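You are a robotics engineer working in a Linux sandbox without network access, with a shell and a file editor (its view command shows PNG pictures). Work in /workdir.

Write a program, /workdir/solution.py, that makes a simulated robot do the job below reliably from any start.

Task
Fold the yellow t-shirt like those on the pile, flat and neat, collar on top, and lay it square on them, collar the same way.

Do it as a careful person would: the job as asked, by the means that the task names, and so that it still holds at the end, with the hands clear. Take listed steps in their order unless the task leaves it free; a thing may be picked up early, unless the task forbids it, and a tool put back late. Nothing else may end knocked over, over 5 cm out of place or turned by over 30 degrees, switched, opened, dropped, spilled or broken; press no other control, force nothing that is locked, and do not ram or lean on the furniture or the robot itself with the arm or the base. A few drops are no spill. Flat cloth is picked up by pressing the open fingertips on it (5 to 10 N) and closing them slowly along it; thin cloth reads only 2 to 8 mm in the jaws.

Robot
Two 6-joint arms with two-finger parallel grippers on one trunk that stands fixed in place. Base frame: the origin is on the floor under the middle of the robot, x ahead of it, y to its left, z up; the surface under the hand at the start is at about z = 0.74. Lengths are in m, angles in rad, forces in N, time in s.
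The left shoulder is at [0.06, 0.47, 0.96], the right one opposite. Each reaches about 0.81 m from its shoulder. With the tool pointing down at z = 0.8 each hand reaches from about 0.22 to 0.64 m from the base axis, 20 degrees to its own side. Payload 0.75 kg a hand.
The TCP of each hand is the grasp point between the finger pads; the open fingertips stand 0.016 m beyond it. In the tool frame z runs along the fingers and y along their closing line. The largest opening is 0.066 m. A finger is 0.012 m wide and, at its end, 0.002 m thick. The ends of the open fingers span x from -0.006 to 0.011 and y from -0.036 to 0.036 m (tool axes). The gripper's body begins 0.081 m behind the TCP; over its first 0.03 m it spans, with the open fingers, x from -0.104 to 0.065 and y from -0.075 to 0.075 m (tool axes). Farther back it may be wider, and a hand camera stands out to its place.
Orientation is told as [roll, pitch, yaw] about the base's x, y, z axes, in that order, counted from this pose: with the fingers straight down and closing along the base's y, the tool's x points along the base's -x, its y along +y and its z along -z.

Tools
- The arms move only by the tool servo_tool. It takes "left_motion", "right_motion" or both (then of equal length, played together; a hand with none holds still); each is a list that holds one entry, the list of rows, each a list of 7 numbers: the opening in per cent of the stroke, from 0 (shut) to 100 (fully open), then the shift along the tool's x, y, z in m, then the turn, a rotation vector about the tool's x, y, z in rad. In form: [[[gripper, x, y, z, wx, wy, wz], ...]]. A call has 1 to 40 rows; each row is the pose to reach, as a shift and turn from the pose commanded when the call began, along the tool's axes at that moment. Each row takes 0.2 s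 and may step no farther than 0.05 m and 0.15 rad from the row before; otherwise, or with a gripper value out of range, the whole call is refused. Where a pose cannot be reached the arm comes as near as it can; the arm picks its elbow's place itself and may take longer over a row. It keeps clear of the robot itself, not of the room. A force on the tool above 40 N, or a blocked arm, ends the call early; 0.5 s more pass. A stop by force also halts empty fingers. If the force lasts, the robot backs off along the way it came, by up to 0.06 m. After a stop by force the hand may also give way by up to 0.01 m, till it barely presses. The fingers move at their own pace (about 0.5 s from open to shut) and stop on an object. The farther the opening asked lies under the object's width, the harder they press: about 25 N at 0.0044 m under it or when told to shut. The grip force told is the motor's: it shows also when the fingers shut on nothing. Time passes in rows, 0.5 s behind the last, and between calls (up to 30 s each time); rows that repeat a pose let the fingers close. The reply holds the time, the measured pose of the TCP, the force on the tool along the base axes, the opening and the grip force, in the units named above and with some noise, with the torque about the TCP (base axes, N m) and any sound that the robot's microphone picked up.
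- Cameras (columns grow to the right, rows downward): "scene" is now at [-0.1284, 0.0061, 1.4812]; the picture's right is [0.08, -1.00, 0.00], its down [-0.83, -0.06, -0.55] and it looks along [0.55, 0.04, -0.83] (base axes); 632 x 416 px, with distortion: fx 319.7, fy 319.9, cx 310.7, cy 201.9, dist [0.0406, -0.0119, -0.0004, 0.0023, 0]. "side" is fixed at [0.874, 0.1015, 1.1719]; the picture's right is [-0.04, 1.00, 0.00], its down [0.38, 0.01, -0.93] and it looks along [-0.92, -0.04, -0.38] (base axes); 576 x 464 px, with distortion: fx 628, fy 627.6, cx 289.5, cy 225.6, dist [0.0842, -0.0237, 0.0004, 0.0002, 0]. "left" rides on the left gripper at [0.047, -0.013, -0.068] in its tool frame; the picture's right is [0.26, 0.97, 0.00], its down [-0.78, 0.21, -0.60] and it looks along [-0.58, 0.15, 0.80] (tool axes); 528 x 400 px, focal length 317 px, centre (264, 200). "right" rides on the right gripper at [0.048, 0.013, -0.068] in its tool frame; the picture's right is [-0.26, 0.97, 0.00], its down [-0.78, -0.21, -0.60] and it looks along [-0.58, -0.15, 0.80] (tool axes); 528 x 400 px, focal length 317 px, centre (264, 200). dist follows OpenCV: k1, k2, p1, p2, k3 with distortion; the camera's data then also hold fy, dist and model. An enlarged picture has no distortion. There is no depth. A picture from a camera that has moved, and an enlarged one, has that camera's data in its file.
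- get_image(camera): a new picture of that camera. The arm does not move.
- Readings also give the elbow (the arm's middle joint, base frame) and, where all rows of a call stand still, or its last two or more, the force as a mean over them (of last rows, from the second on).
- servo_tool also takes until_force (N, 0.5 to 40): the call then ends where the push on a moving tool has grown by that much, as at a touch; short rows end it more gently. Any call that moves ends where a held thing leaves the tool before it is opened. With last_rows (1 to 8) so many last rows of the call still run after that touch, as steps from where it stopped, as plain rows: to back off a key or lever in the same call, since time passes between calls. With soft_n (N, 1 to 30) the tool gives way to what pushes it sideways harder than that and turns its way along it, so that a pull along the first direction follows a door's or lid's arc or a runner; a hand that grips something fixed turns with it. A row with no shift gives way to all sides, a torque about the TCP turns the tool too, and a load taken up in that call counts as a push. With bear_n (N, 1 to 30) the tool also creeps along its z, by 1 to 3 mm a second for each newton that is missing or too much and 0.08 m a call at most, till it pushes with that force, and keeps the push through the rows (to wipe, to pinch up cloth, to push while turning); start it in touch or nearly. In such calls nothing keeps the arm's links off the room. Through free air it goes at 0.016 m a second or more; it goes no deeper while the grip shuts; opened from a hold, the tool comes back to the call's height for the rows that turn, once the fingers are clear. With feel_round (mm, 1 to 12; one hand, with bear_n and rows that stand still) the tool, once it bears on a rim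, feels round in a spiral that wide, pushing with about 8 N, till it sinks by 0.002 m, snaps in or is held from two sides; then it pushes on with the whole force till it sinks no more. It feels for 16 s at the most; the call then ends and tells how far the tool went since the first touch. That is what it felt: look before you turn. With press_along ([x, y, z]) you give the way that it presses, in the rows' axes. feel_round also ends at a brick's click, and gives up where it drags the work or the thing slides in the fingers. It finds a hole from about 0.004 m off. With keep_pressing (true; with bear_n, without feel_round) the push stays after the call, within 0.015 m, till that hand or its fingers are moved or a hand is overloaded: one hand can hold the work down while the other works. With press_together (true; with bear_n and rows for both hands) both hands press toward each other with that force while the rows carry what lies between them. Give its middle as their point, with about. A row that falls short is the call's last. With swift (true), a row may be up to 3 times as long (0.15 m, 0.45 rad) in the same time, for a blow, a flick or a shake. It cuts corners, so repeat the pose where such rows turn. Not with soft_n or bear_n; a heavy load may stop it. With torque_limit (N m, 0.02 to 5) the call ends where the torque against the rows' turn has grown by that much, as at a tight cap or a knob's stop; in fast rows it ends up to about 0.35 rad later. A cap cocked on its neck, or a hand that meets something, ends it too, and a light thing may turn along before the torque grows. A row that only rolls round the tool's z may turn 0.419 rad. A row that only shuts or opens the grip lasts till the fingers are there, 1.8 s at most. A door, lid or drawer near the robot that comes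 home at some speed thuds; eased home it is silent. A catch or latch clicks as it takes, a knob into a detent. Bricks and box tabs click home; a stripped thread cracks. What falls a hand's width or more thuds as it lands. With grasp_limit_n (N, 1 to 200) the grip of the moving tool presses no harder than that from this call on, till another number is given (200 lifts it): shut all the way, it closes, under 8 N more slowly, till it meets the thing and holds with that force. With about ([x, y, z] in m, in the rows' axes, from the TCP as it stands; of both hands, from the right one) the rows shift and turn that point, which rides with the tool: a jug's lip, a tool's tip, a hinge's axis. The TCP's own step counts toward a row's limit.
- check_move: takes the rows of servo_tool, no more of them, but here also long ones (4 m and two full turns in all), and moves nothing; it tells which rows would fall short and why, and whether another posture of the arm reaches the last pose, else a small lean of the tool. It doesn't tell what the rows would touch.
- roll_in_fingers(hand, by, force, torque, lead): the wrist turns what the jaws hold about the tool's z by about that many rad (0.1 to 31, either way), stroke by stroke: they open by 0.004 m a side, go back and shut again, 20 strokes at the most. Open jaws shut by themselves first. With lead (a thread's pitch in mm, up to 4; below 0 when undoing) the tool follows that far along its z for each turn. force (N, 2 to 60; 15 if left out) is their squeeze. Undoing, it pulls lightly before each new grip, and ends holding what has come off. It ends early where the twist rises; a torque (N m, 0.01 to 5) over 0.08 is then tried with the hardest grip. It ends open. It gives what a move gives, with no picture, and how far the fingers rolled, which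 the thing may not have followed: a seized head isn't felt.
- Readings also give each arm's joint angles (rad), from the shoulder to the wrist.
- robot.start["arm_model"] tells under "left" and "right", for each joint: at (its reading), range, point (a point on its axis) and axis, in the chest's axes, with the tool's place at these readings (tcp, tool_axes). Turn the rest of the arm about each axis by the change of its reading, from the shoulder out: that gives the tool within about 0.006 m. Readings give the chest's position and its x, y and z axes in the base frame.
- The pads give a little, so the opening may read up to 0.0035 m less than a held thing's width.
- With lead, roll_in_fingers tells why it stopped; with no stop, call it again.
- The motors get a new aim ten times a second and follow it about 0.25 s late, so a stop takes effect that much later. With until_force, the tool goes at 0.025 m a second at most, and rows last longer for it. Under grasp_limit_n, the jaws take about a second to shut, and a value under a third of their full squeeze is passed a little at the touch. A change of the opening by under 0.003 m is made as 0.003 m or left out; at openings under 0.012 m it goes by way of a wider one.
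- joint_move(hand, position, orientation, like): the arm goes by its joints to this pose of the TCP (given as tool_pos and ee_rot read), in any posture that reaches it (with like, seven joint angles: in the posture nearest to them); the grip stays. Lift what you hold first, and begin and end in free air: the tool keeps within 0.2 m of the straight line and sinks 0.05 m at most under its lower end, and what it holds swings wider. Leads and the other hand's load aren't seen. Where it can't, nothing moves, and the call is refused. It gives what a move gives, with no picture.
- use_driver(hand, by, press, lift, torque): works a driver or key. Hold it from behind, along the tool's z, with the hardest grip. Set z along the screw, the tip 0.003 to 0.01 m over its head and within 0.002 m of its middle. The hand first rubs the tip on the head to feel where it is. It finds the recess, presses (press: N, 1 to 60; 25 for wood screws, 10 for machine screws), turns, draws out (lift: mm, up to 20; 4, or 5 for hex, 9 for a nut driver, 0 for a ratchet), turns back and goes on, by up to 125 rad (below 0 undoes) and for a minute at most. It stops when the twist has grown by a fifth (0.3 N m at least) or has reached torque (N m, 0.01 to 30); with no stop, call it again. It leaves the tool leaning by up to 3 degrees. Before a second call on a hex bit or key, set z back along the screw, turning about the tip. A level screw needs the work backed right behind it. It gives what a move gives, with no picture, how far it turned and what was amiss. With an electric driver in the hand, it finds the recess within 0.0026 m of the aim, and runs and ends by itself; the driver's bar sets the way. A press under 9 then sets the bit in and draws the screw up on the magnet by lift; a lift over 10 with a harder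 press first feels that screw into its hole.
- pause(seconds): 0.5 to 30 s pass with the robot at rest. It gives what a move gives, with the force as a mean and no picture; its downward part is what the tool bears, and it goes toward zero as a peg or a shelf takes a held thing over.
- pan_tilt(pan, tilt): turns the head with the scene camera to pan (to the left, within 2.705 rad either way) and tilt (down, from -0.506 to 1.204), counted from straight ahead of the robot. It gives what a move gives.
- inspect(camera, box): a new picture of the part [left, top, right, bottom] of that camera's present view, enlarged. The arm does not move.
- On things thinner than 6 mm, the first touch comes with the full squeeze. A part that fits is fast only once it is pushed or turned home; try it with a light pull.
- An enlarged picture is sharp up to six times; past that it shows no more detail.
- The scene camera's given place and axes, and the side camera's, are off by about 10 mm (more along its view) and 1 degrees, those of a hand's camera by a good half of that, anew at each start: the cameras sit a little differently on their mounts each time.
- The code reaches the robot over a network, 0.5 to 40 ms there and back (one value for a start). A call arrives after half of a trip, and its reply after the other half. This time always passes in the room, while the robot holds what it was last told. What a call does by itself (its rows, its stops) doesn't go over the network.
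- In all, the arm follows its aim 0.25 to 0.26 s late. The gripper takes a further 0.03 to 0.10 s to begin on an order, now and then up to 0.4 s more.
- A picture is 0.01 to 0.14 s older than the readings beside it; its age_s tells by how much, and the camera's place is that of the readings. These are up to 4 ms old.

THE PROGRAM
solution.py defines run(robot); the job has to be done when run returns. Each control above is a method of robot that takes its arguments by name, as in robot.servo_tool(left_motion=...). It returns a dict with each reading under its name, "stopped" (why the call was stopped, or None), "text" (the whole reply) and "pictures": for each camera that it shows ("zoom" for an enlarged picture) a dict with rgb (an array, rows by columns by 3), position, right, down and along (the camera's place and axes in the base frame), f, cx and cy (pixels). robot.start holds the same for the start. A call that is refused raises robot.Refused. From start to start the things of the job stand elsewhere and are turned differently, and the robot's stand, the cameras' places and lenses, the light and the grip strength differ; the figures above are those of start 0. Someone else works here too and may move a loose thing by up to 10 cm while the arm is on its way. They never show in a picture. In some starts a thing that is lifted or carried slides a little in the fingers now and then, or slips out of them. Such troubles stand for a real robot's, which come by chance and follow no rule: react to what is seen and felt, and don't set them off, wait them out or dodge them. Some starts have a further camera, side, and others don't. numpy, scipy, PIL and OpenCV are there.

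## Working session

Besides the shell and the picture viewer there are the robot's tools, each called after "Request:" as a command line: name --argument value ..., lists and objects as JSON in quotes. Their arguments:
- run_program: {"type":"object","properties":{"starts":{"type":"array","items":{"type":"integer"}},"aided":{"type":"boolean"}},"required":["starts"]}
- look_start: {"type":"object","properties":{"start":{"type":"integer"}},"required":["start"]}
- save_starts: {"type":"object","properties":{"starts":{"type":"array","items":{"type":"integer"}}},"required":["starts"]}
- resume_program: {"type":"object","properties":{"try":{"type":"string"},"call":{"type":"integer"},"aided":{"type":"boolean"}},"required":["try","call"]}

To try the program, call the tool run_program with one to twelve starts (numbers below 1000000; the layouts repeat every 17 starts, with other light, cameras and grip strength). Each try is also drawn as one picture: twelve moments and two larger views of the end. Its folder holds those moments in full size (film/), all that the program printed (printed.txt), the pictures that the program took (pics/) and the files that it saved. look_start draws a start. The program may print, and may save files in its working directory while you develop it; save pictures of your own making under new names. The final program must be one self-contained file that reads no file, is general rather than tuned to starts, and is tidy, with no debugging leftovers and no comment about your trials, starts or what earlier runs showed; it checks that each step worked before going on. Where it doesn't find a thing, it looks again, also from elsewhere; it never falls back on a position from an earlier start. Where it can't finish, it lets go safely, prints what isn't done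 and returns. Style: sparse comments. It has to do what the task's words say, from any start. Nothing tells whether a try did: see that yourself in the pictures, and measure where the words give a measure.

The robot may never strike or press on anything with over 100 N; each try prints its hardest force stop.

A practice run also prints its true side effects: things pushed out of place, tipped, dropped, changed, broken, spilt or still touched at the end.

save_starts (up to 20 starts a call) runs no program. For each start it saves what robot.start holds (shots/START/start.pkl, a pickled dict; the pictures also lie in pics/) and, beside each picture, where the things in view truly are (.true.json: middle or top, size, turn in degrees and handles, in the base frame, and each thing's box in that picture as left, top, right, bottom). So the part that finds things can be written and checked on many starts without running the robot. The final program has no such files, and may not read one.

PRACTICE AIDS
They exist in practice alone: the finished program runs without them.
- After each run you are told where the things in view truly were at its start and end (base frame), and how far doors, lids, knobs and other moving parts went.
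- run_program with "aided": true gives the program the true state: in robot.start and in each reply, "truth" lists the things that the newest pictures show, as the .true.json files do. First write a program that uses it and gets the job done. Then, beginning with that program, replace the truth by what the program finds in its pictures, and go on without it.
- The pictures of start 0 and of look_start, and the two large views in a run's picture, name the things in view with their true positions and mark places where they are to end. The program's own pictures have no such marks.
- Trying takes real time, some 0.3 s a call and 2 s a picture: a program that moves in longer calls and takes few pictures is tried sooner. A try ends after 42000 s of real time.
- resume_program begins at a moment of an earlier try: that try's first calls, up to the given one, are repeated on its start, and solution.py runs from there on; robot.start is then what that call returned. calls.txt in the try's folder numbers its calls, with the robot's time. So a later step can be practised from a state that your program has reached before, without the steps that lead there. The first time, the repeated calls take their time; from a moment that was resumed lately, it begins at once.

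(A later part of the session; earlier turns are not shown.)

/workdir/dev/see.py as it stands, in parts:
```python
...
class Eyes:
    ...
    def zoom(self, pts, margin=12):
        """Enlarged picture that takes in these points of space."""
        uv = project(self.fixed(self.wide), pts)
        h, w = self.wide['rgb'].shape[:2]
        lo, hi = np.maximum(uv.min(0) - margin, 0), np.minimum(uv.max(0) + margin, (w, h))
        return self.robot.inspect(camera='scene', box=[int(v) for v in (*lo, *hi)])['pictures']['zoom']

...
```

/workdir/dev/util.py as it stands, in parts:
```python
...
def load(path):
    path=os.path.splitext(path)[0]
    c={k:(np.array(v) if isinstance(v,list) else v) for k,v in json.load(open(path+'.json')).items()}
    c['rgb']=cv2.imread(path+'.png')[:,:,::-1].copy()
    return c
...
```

View /workdir/dev/s.png

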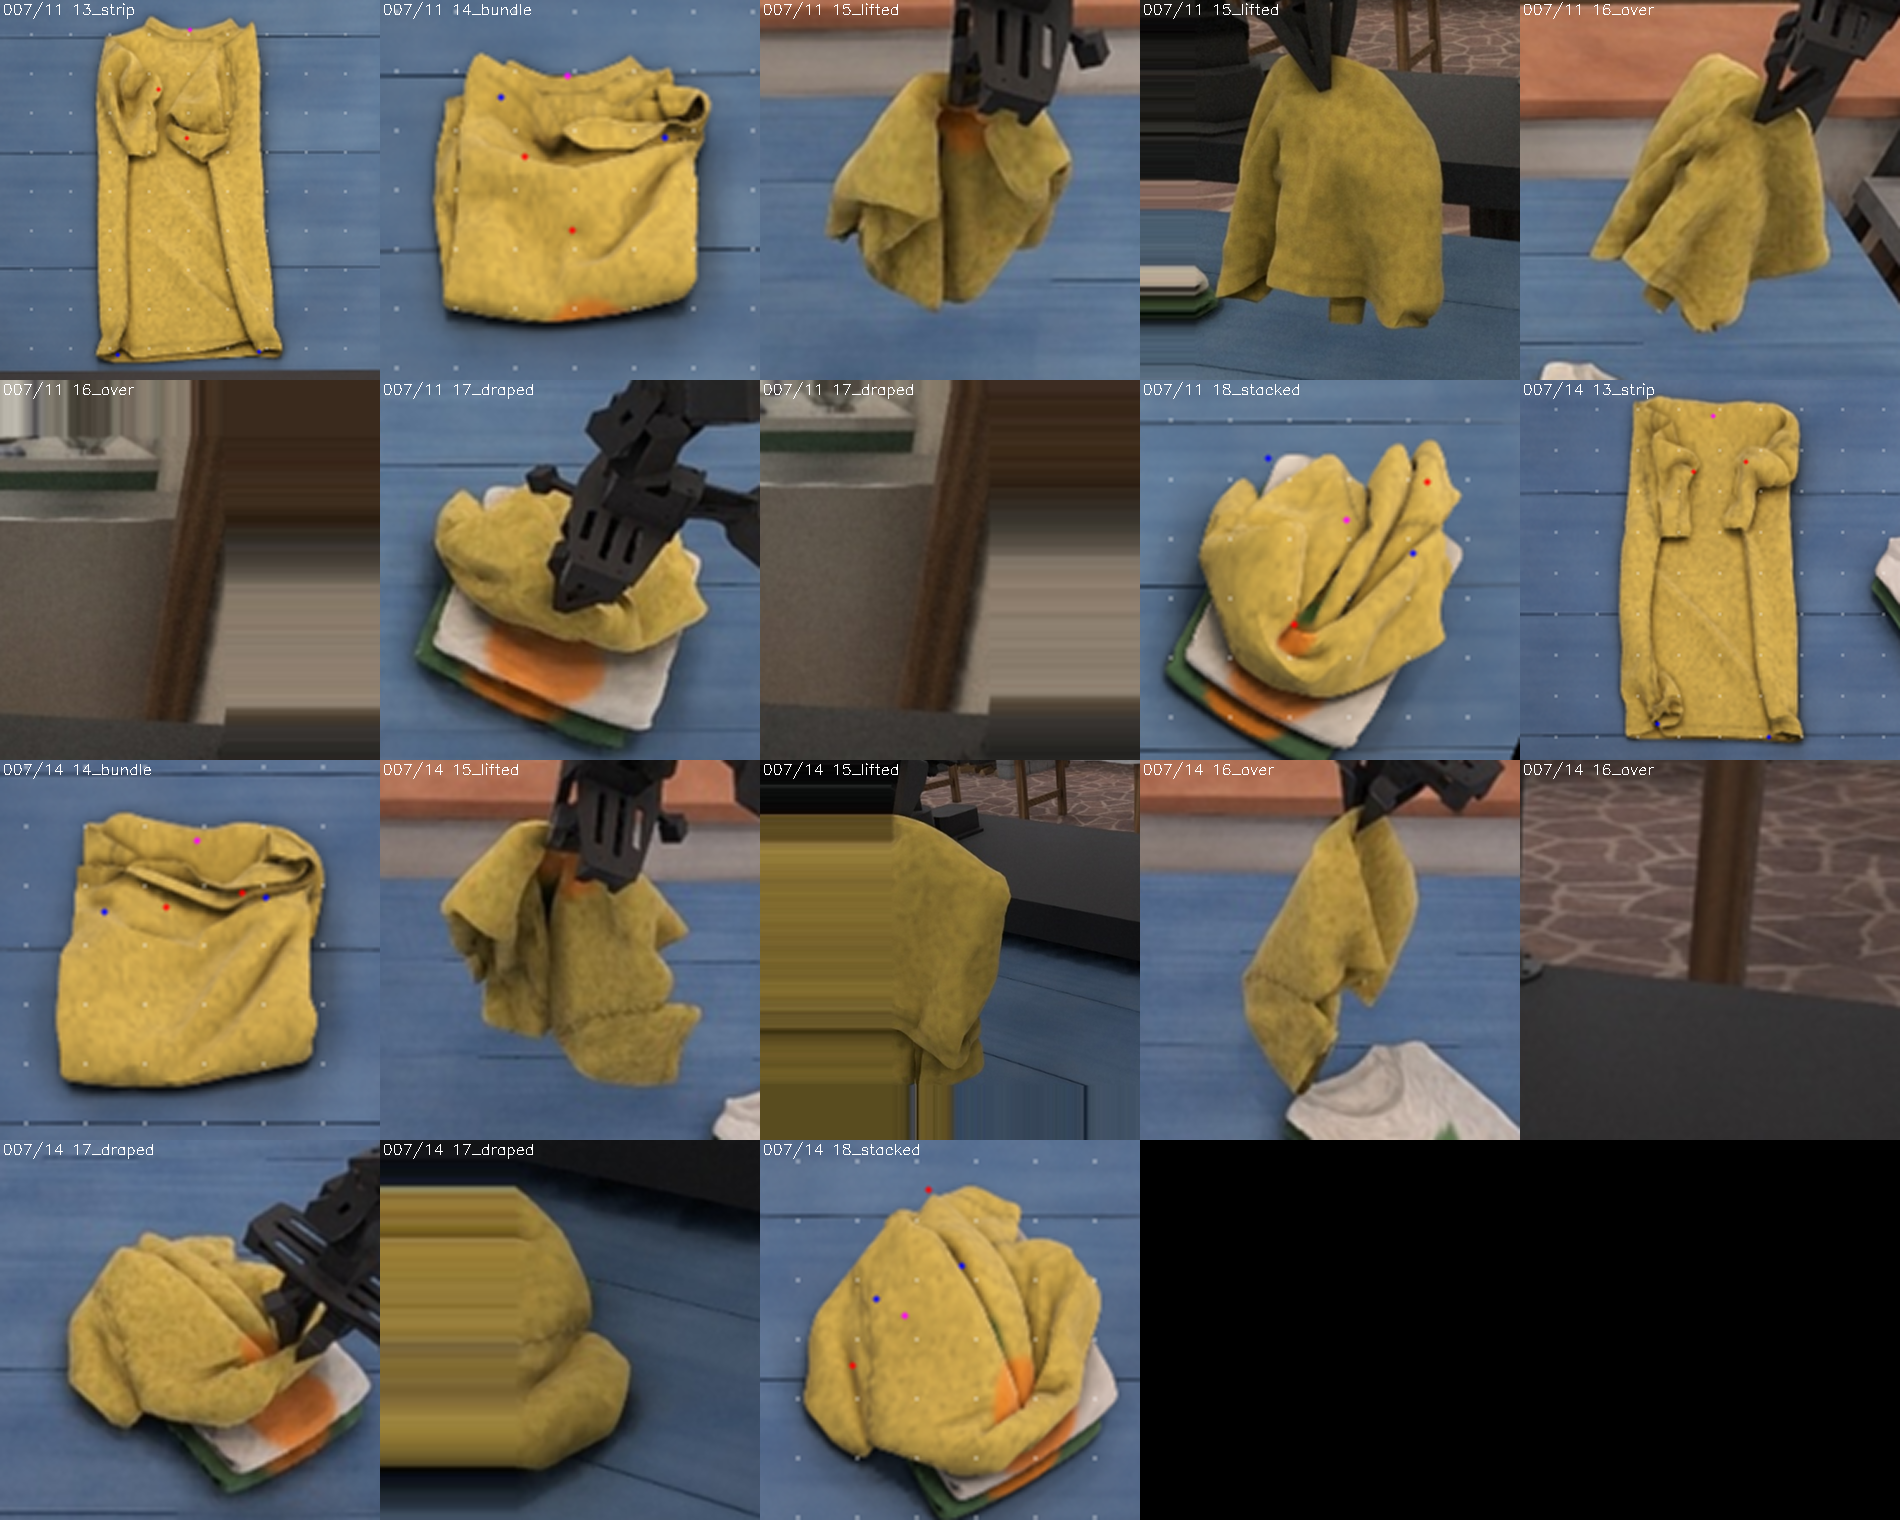

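```bash
cd /workdir/runs; for k in 2 4 6 9; do echo == $k; cat 011_start$k/printed.txt | head -20; grep -n -i -E 'stop|force' 011_start$k/calls.txt | head; done; sed -n '118,135p' 011_start6/calls.txt; ls 011_start6/pics | tail -8; cat ../dev/dry.py ../dev/fake.py ../dev/ik.py; which gcc cc clang g++; python3 -c "import numba" ; python3 -c "import mujoco"
```

```text
== 2
== 4
== 6
== 9
118 130.9 s get_image
119 131.0 s inspect
120 131.1 s check_move
121 133.6 s servo_tool
122 134.5 s servo_tool
123 136.7 s servo_tool
124 137.4 s servo_tool
125 138.7 s servo_tool
126 140.4 s servo_tool
127 141.3 s servo_tool
128 143.1 s servo_tool
129 144.4 s servo_tool
130 146.2 s servo_tool
131 146.2 s inspect
132 146.2 s get_image
133 146.3 s get_image
134 146.3 s inspect
135 146.4 s check_move
167_zoom.json
167_zoom.png
168_side.json
168_side.png
174_scene.json
174_scene.png
175_zoom.json
175_zoom.png
"""Dry run of the stages on drawn views."""
import sys,os; sys.path.insert(0,'/workdir/dev')
from fake import *
import cv2
os.makedirs('/tmp/fake',exist_ok=True); os.chdir('/tmp/fake')
sp=importlib.util.spec_from_file_location('sol','/workdir/solution.py'); m=importlib.util.module_from_spec(sp); sp.loader.exec_module(m)
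A=m.A
m.shot=lambda *a:None; m.keep=lambda *a:None; m.st=lambda *a:None
def draw(poly):
    im=np.zeros((m.ROWS,m.COLS,3),np.uint8); im[:]=(80,110,150); cv2.fillPoly(im,[np.round(m.to_px(poly)).astype(np.int32)],(220,180,60))
    return m.View(im.astype(np.float32),np.ones(im.shape[:2],bool))
def mk(k,variant=0):
    f=Fake(k); f.mod=m; m.VARIANT=variant
    j=m.Job.__new__(m.Job); m.Hands.__init__(j,f); j.eyes.left_edge=0.6; j.inset=0.016
    T=[t for t in json.load(open(f'/workdir/shots/{k}/pics/000_scene.true.json'))['things'] if 'white' in t['name']][0]
    p=m.Pile.__new__(m.Pile); p.found=True; p.z=0.78; p.frame=m.Frame(T['centre'][:2],np.radians(T['yaw']+90)); p.size=A(0.22,0.18); p.corners=p.frame(m.BOX*p.size)
    j.pile=p; j.eyes.pile=lambda z:p
    return j
def stage(n,j): print('--',n,round(j.robot.r['t'],1))
def box(a,b,w=0.095): return A([a,w],[b,w],[b,-w],[a,-w])
if __name__=='__main__':
  m.log=lambda *a: print('      ',*a) if a[0] in ('tow','miss','bundle','half','hem end') else None
  for arg in sys.argv[1:]:
    k,var=map(int,arg.split(':'))
    j=mk(k,var); y=j.lane(m.Frame((0.26,0),np.pi)(m.RIM*(1,.9)),.07); print('=====',k,var,'lane',y)
    v=draw(A([0.3,0.0],[0.5,0.0],[0.5,0.2],[0.3,0.2])); j.eyes.shirt=lambda z=0:v
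    if arg==sys.argv[1]:
      stage('draw',j); j.draw_out(v,j.loose_tip(v,[])); j.pinch({'right':(A(0.33,0.04),-2.0)}); stage('lay',j); j.lay_out(0.33); print(j.next_corners(v),j.loose_tip(v,['ends']),j.loose_tip(v,['drawn']*2))
      stage('sleeves',j); j.pinch({'right':(A(0.53,-0.06),-0.8),'left':(A(0.27,0.3),1.9)}); j.lay_out(0.42)
      fr=m.Frame((0.11,0.05),np.pi); v=draw(fr(m.SHAPE)); hands=j.hem_corners(v)
      res=[True,False]; j.front_faces_me=lambda:res.pop(0)
      v1=draw(m.Frame((0.39,-0.02),1.75)(m.SHAPE+A(0.4,0))); j.eyes.shirt=lambda z=0:v1
      stage('hem',j); j.lay_by_hem(v,hands)
    fr=m.Frame((0.262,y),np.pi); v=draw(fr(m.SHAPE)); print(j.lies_flat(v).origin)
    strip=draw(fr(box(0.0,-0.415))); vs=[draw(fr(A([0,.095],[-.415,.16],[-.415,-.15],[0,-.095]))),strip]; j.eyes.shirt=lambda z=0:vs.pop(0)
    stage('sides',j); v=j.fold_sides(v,fr)
    vs=[draw(fr(box(-0.05,-0.32)))]; stage('half',j); j.fold_half(v,fr)
    cur=[m.Frame((0.49,y),0)]; j.eyes.shirt=lambda z=0:draw(cur[0](m.BOX*m.FOLDED))
    tp=m.tow_path; last=[None]
    def tp2(*a): r=tp(*a); last[0]=r[1][-1]; return r
    m.tow_path=tp2; un=j.unclasp
    def un2(*a): un(*a); cur[0]=last[0]
    j.unclasp=un2
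    stage('stack',j); j.stack(0); stage('end',j); m.tow_path=tp
"""Dry run of a program against a robot that only checks the rows' limits."""
import sys,pickle,json,numpy as np,importlib.util
from scipy.spatial.transform import Rotation as Rot
sys.path.insert(0,'/workdir/dev')
from ik import ik
DOWN=np.diag([-1.,1,-1])
class Fake:
    class Refused(Exception): pass
    def __init__(s,k):
        s.start=pickle.load(open(f'/workdir/shots/{k}/start.pkl','rb'))
        s.start['truth']=json.load(open(f'/workdir/shots/{k}/pics/000_scene.true.json'))['things']
        s.j={}; s.r=dict(s.start); s.r['text']=''
    def servo_tool(s,**kw):
        r=s.r=dict(s.r); m=3 if kw.get('swift') else 1
        for h in('left','right'):
            if h+'_motion' in kw:
                rows=np.array(kw[h+'_motion'][0]); assert len(rows)<=40; json.dumps(kw)
                assert (rows[:,0]>=0).all() and (rows[:,0]<=100).all()
                z=np.vstack([np.zeros(7),rows])
                assert np.linalg.norm(np.diff(z[:,1:4],axis=0),axis=1).max()<=0.05*m
                Q=Rot.from_rotvec(z[:,4:]); assert (Q[:-1].inv()*Q[1:]).magnitude().max()<=0.15*m
                if np.linalg.norm(np.diff(z[:,4:],axis=0),axis=1).max()>0.15*m: print('rotvec diff',np.linalg.norm(np.diff(z[:,4:],axis=0),axis=1).max())
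                R=Rot.from_euler('xyz',r[h+'_ee_rot']).as_matrix()@DOWN
                for q in rows:
                    sl=s.mod.slack(h,r[h+'_tool_pos']+R@q[1:4],R@Rot.from_rotvec(q[4:]).as_matrix())
                    P=r[h+'_tool_pos']+R@q[1:4]; M=R@Rot.from_rotvec(q[4:]).as_matrix(); j=ik(h,P,M); j0=s.j.get(h,j); s.j[h]=j
                    if j[4]<0.25 or j[4]>2.15 or abs(j[5])>2.95 or abs(j[3])>2.5 or np.abs(j-j0).max()>0.62: print('JOINT',h,P.round(3),j.round(2),np.abs(j-j0).max().round(2))
                    low=min((P+M@np.array([x,y,-0.075]))[2] for x in(-0.104,0.075) for y in(-0.075,0.075) if abs(x)<1) if 0 else min((P+M@np.array(c))[2] for c in([0.075,0.03,-0.06],[0.075,-0.03,-0.06],[-0.104,0.03,-0.081],[-0.104,-0.03,-0.081],[0.02,0.075,-0.081],[0.02,-0.075,-0.081],[-0.04,0.075,-0.081],[-0.04,-0.075,-0.081]))
                    if low<0.742: print('LOW',h,P.round(3),low.round(3))
                    if sl<-0.008: print('OUT OF REACH',h,(r[h+'_tool_pos']+R@q[1:4]).round(3),sl)
                r[h+'_tool_pos']=(r[h+'_tool_pos']+R@rows[-1,1:4]).round(4).tolist()
                r[h+'_ee_rot']=Rot.from_matrix(R@Q[-1].as_matrix()@DOWN).as_euler('xyz').tolist()
                r[h+'_width']=max(0.005,rows[-1,0]*0.00066); n=len(rows)
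        r['t']+=0.2*n+0.5
        return r
    def inspect(s,**kw):
        r=dict(s.r); r['pictures']={'zoom':s.start['pictures']['scene']}; return r
    def __getattr__(s,n): return lambda **kw:s.r
if __name__=='__main__':
    import os; os.makedirs('/tmp/fake',exist_ok=True); os.chdir('/tmp/fake')
    sp=importlib.util.spec_from_file_location('sol','/workdir/solution.py'); m=importlib.util.module_from_spec(sp); sp.loader.exec_module(m)
    for k in sys.argv[1:]:
        f=Fake(int(k)); f.mod=m; m.run(f)
import numpy as np
def ik(h,p,R):
    """base yaw, upper-arm elevation, forearm elevation, forearm roll, wrist pitch, wrist roll"""
    w=p-0.2*R[:,2]-np.array([0.06,0.47*(1 if h=='left' else -1),0.96])
    az=np.arctan2(w[1],w[0]); r=np.hypot(w[0],w[1]); d=min(np.linalg.norm(w),0.6057); el=np.arctan2(w[2],r)
    a=np.arccos((0.3058**2+d*d-0.09)/(2*0.3058*d)); b=np.arccos((0.09+d*d-0.3058**2)/(0.6*d))
    up,fo=el+a,el-b
    e=np.array([np.cos(az),np.sin(az),0]); s=np.array([-np.sin(az),np.cos(az),0]); Z=np.array([0,0,1.])
    f=e*np.cos(fo)+Z*np.sin(fo); n=np.cross(s,f)
    z=R[:,2]; pitch=np.arccos(np.clip(z@f,-1,1)); roll=np.arctan2(z@s,z@n)
    ax=np.cross(f,z); ax/=np.linalg.norm(ax)+1e-12
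    spin=np.arctan2(np.cross(ax,R[:,1])@z,ax@R[:,1])
    return np.array([az,up,fo,roll,pitch,spin])which: no gcc in (/usr/local/sbin:/usr/local/bin:/usr/sbin:/usr/bin:/sbin:/bin)
which: no cc in (/usr/local/sbin:/usr/local/bin:/usr/sbin:/usr/bin:/sbin:/bin)
which: no clang in (/usr/local/sbin:/usr/local/bin:/usr/sbin:/usr/bin:/sbin:/bin)
which: no g++ in (/usr/local/sbin:/usr/local/bin:/usr/sbin:/usr/bin:/sbin:/bin)
Traceback (most recent call last):
  File "<string>", line 1, in <module>
    import numba
ModuleNotFoundError: No module named 'numba'
```

View /workdir/runs/011_start6/film.png

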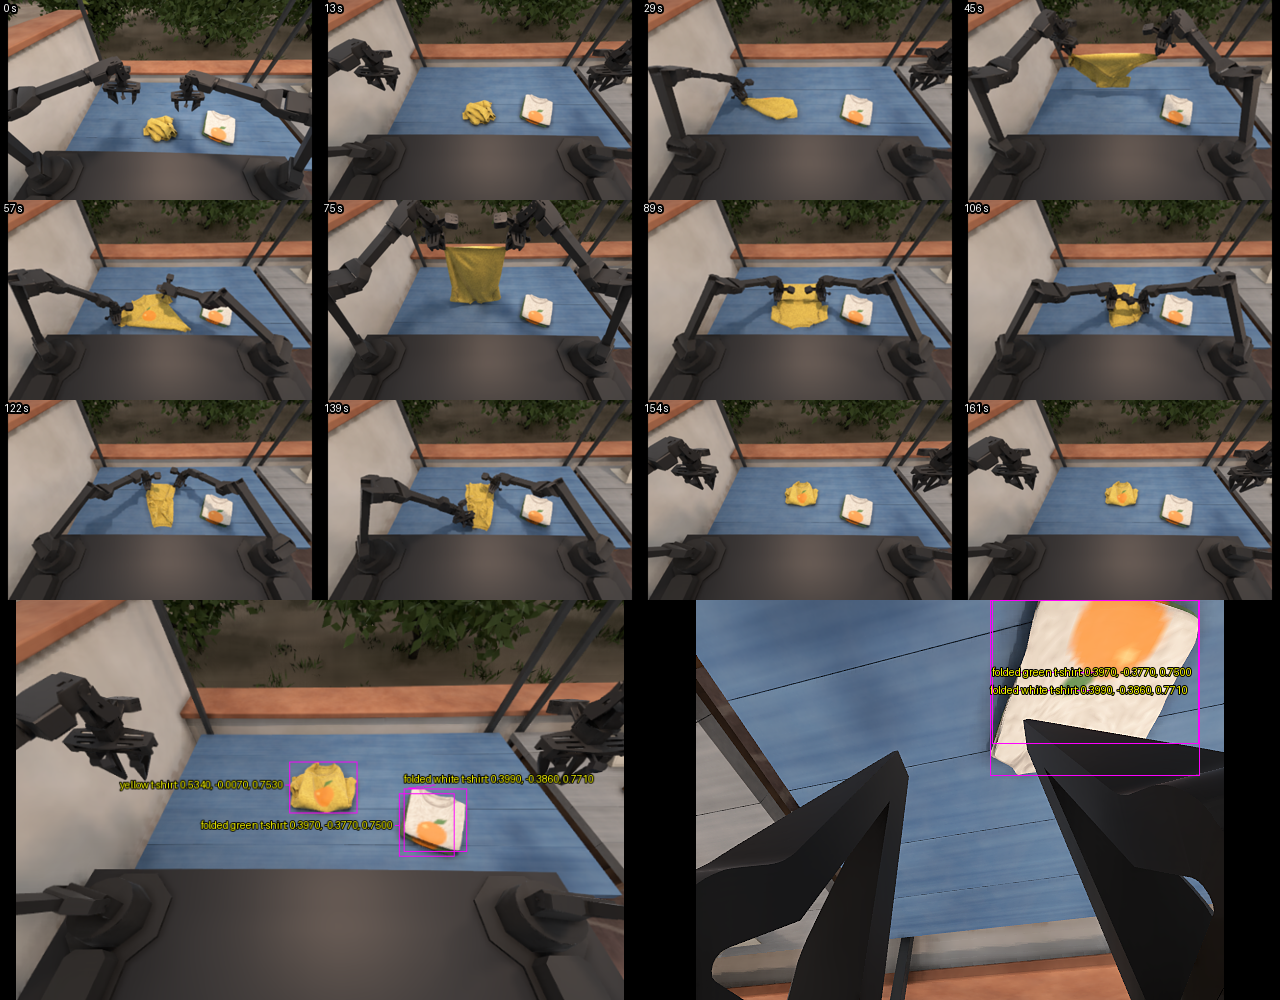

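```bash
cd /workdir/dev; cp act.py act_011.py; cp job.py job_011.py; cp ../solution.py sol_011.py; cat piles.py mk.sh; python3 - <<'E'
import json
for k in range(17):
    T=[t for t in json.load(open(f'/workdir/shots/{k}/pics/000_scene.true.json'))['things'] if 'white' in t['name']][0]
    import os
    print(k,T['centre'],T['yaw']+90, os.path.exists(f'/workdir/shots/{k}/pics/000_side.png'))
E
```

```text
from util import *
for k in range(17):
    T=json.load(open(f'/workdir/shots/{k}/pics/000_scene.true.json'))['things']
    if k==0: print(json.dumps(T))
    o=[]
    for t in T:
        if 'folded' in t['name']:
            a=np.radians(t.get('yaw',t.get('turn',0)))+np.pi/2; c=np.array(t['centre'][:2]); u,v=way(a),way(a+np.pi/2)
            o.append((t['name'][7:12],c,round(np.degrees(a)),(c+0.1145*u+0.0945*v).round(2),(c-0.1145*u+0.0945*v).round(2)))
    print(k,*o)
#!/bin/bash
# usage: mk.sh file...   (concatenated into solution.py)
cd /workdir/dev; cat "$@" > ../solution.py; python3 -m py_compile ../solution.py && echo built
0 [0.507, -0.398, 0.771] -13.0 TrueTraceback (most recent call last):
  File "<stdin>", line 3, in <module>
IndexError: list index out of range
```

```bash
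cd /workdir/dev; python3 - <<'E'
import json,os
for k in range(17):
    T=[t for t in json.load(open(f'/workdir/shots/{k}/pics/000_scene.true.json'))['things'] if 'folded' in t['name']]
    print(k,[(t['name'][7:12],t['centre'],t['yaw']+90) for t in T], os.path.exists(f'/workdir/shots/{k}/pics/000_side.png'))
E
python3 - <<'E'
import cv2,glob,numpy as np
ims=[]
for k in (0,2,9,16):
    fs=sorted(glob.glob(f'/workdir/runs/011_start{k}/pics/*zoom.png'))
    ims.append(cv2.resize(cv2.imread(fs[8]),(630,440)))
for k in (2,6):
    ims.append(cv2.resize(cv2.imread(f'/workdir/shots/{k}/pics/000_side.png'),(630,440)))
cv2.imwrite('/workdir/dev/s.png',np.vstack([np.hstack(ims[:3]),np.hstack(ims[3:])]))
E
```

```text
0 [('white', [0.507, -0.398, 0.771], -13.0), ('green', [0.505, -0.396, 0.75], -16.0)] True
1 [] True
2 [('white', [0.43, -0.359, 0.771], 22.0), ('green', [0.428, -0.356, 0.75], 20.0)] True
3 [('white', [0.476, -0.321, 0.771], 15.0), ('green', [0.475, -0.312, 0.75], 12.0)] True
4 [('white', [0.412, -0.398, 0.771], 15.0), ('green', [0.411, -0.389, 0.75], 13.0)] True
5 [('white', [0.395, -0.503, 0.771], -15.0), ('green', [0.393, -0.5, 0.75], -17.0)] True
6 [('white', [0.399, -0.386, 0.771], -24.0), ('green', [0.397, -0.377, 0.75], -26.0)] True
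7 [('white', [0.394, -0.471, 0.771], -23.0), ('green', [0.392, -0.462, 0.75], -25.0)] True
8 [('white', [0.512, -0.364, 0.771], 17.0), ('green', [0.51, -0.357, 0.75], 15.0)] True
9 [('white', [0.387, -0.295, 0.771], 25.0), ('green', [0.384, -0.294, 0.75], 22.0)] True
10 [('white', [0.506, -0.365, 0.771], 8.0), ('green', [0.506, -0.356, 0.75], 6.0)] True
11 [('white', [0.467, -0.392, 0.771], -29.0), ('green', [0.465, -0.384, 0.75], -31.0)] True
12 [('white', [0.461, -0.359, 0.771], 2.0), ('green', [0.459, -0.355, 0.75], 0.0)] True
13 [('white', [0.503, -0.381, 0.771], -23.0), ('green', [0.501, -0.372, 0.75], -25.0)] True
14 [('white', [0.407, -0.255, 0.771], 33.0), ('green', [0.402, -0.256, 0.75], 31.0)] True
15 [('white', [0.45, -0.369, 0.771], -9.0), ('green', [0.448, -0.371, 0.75], -12.0)] True
16 [('white', [0.46, -0.297, 0.771], -11.0), ('green', [0.459, -0.297, 0.75], -13.0)] True
```

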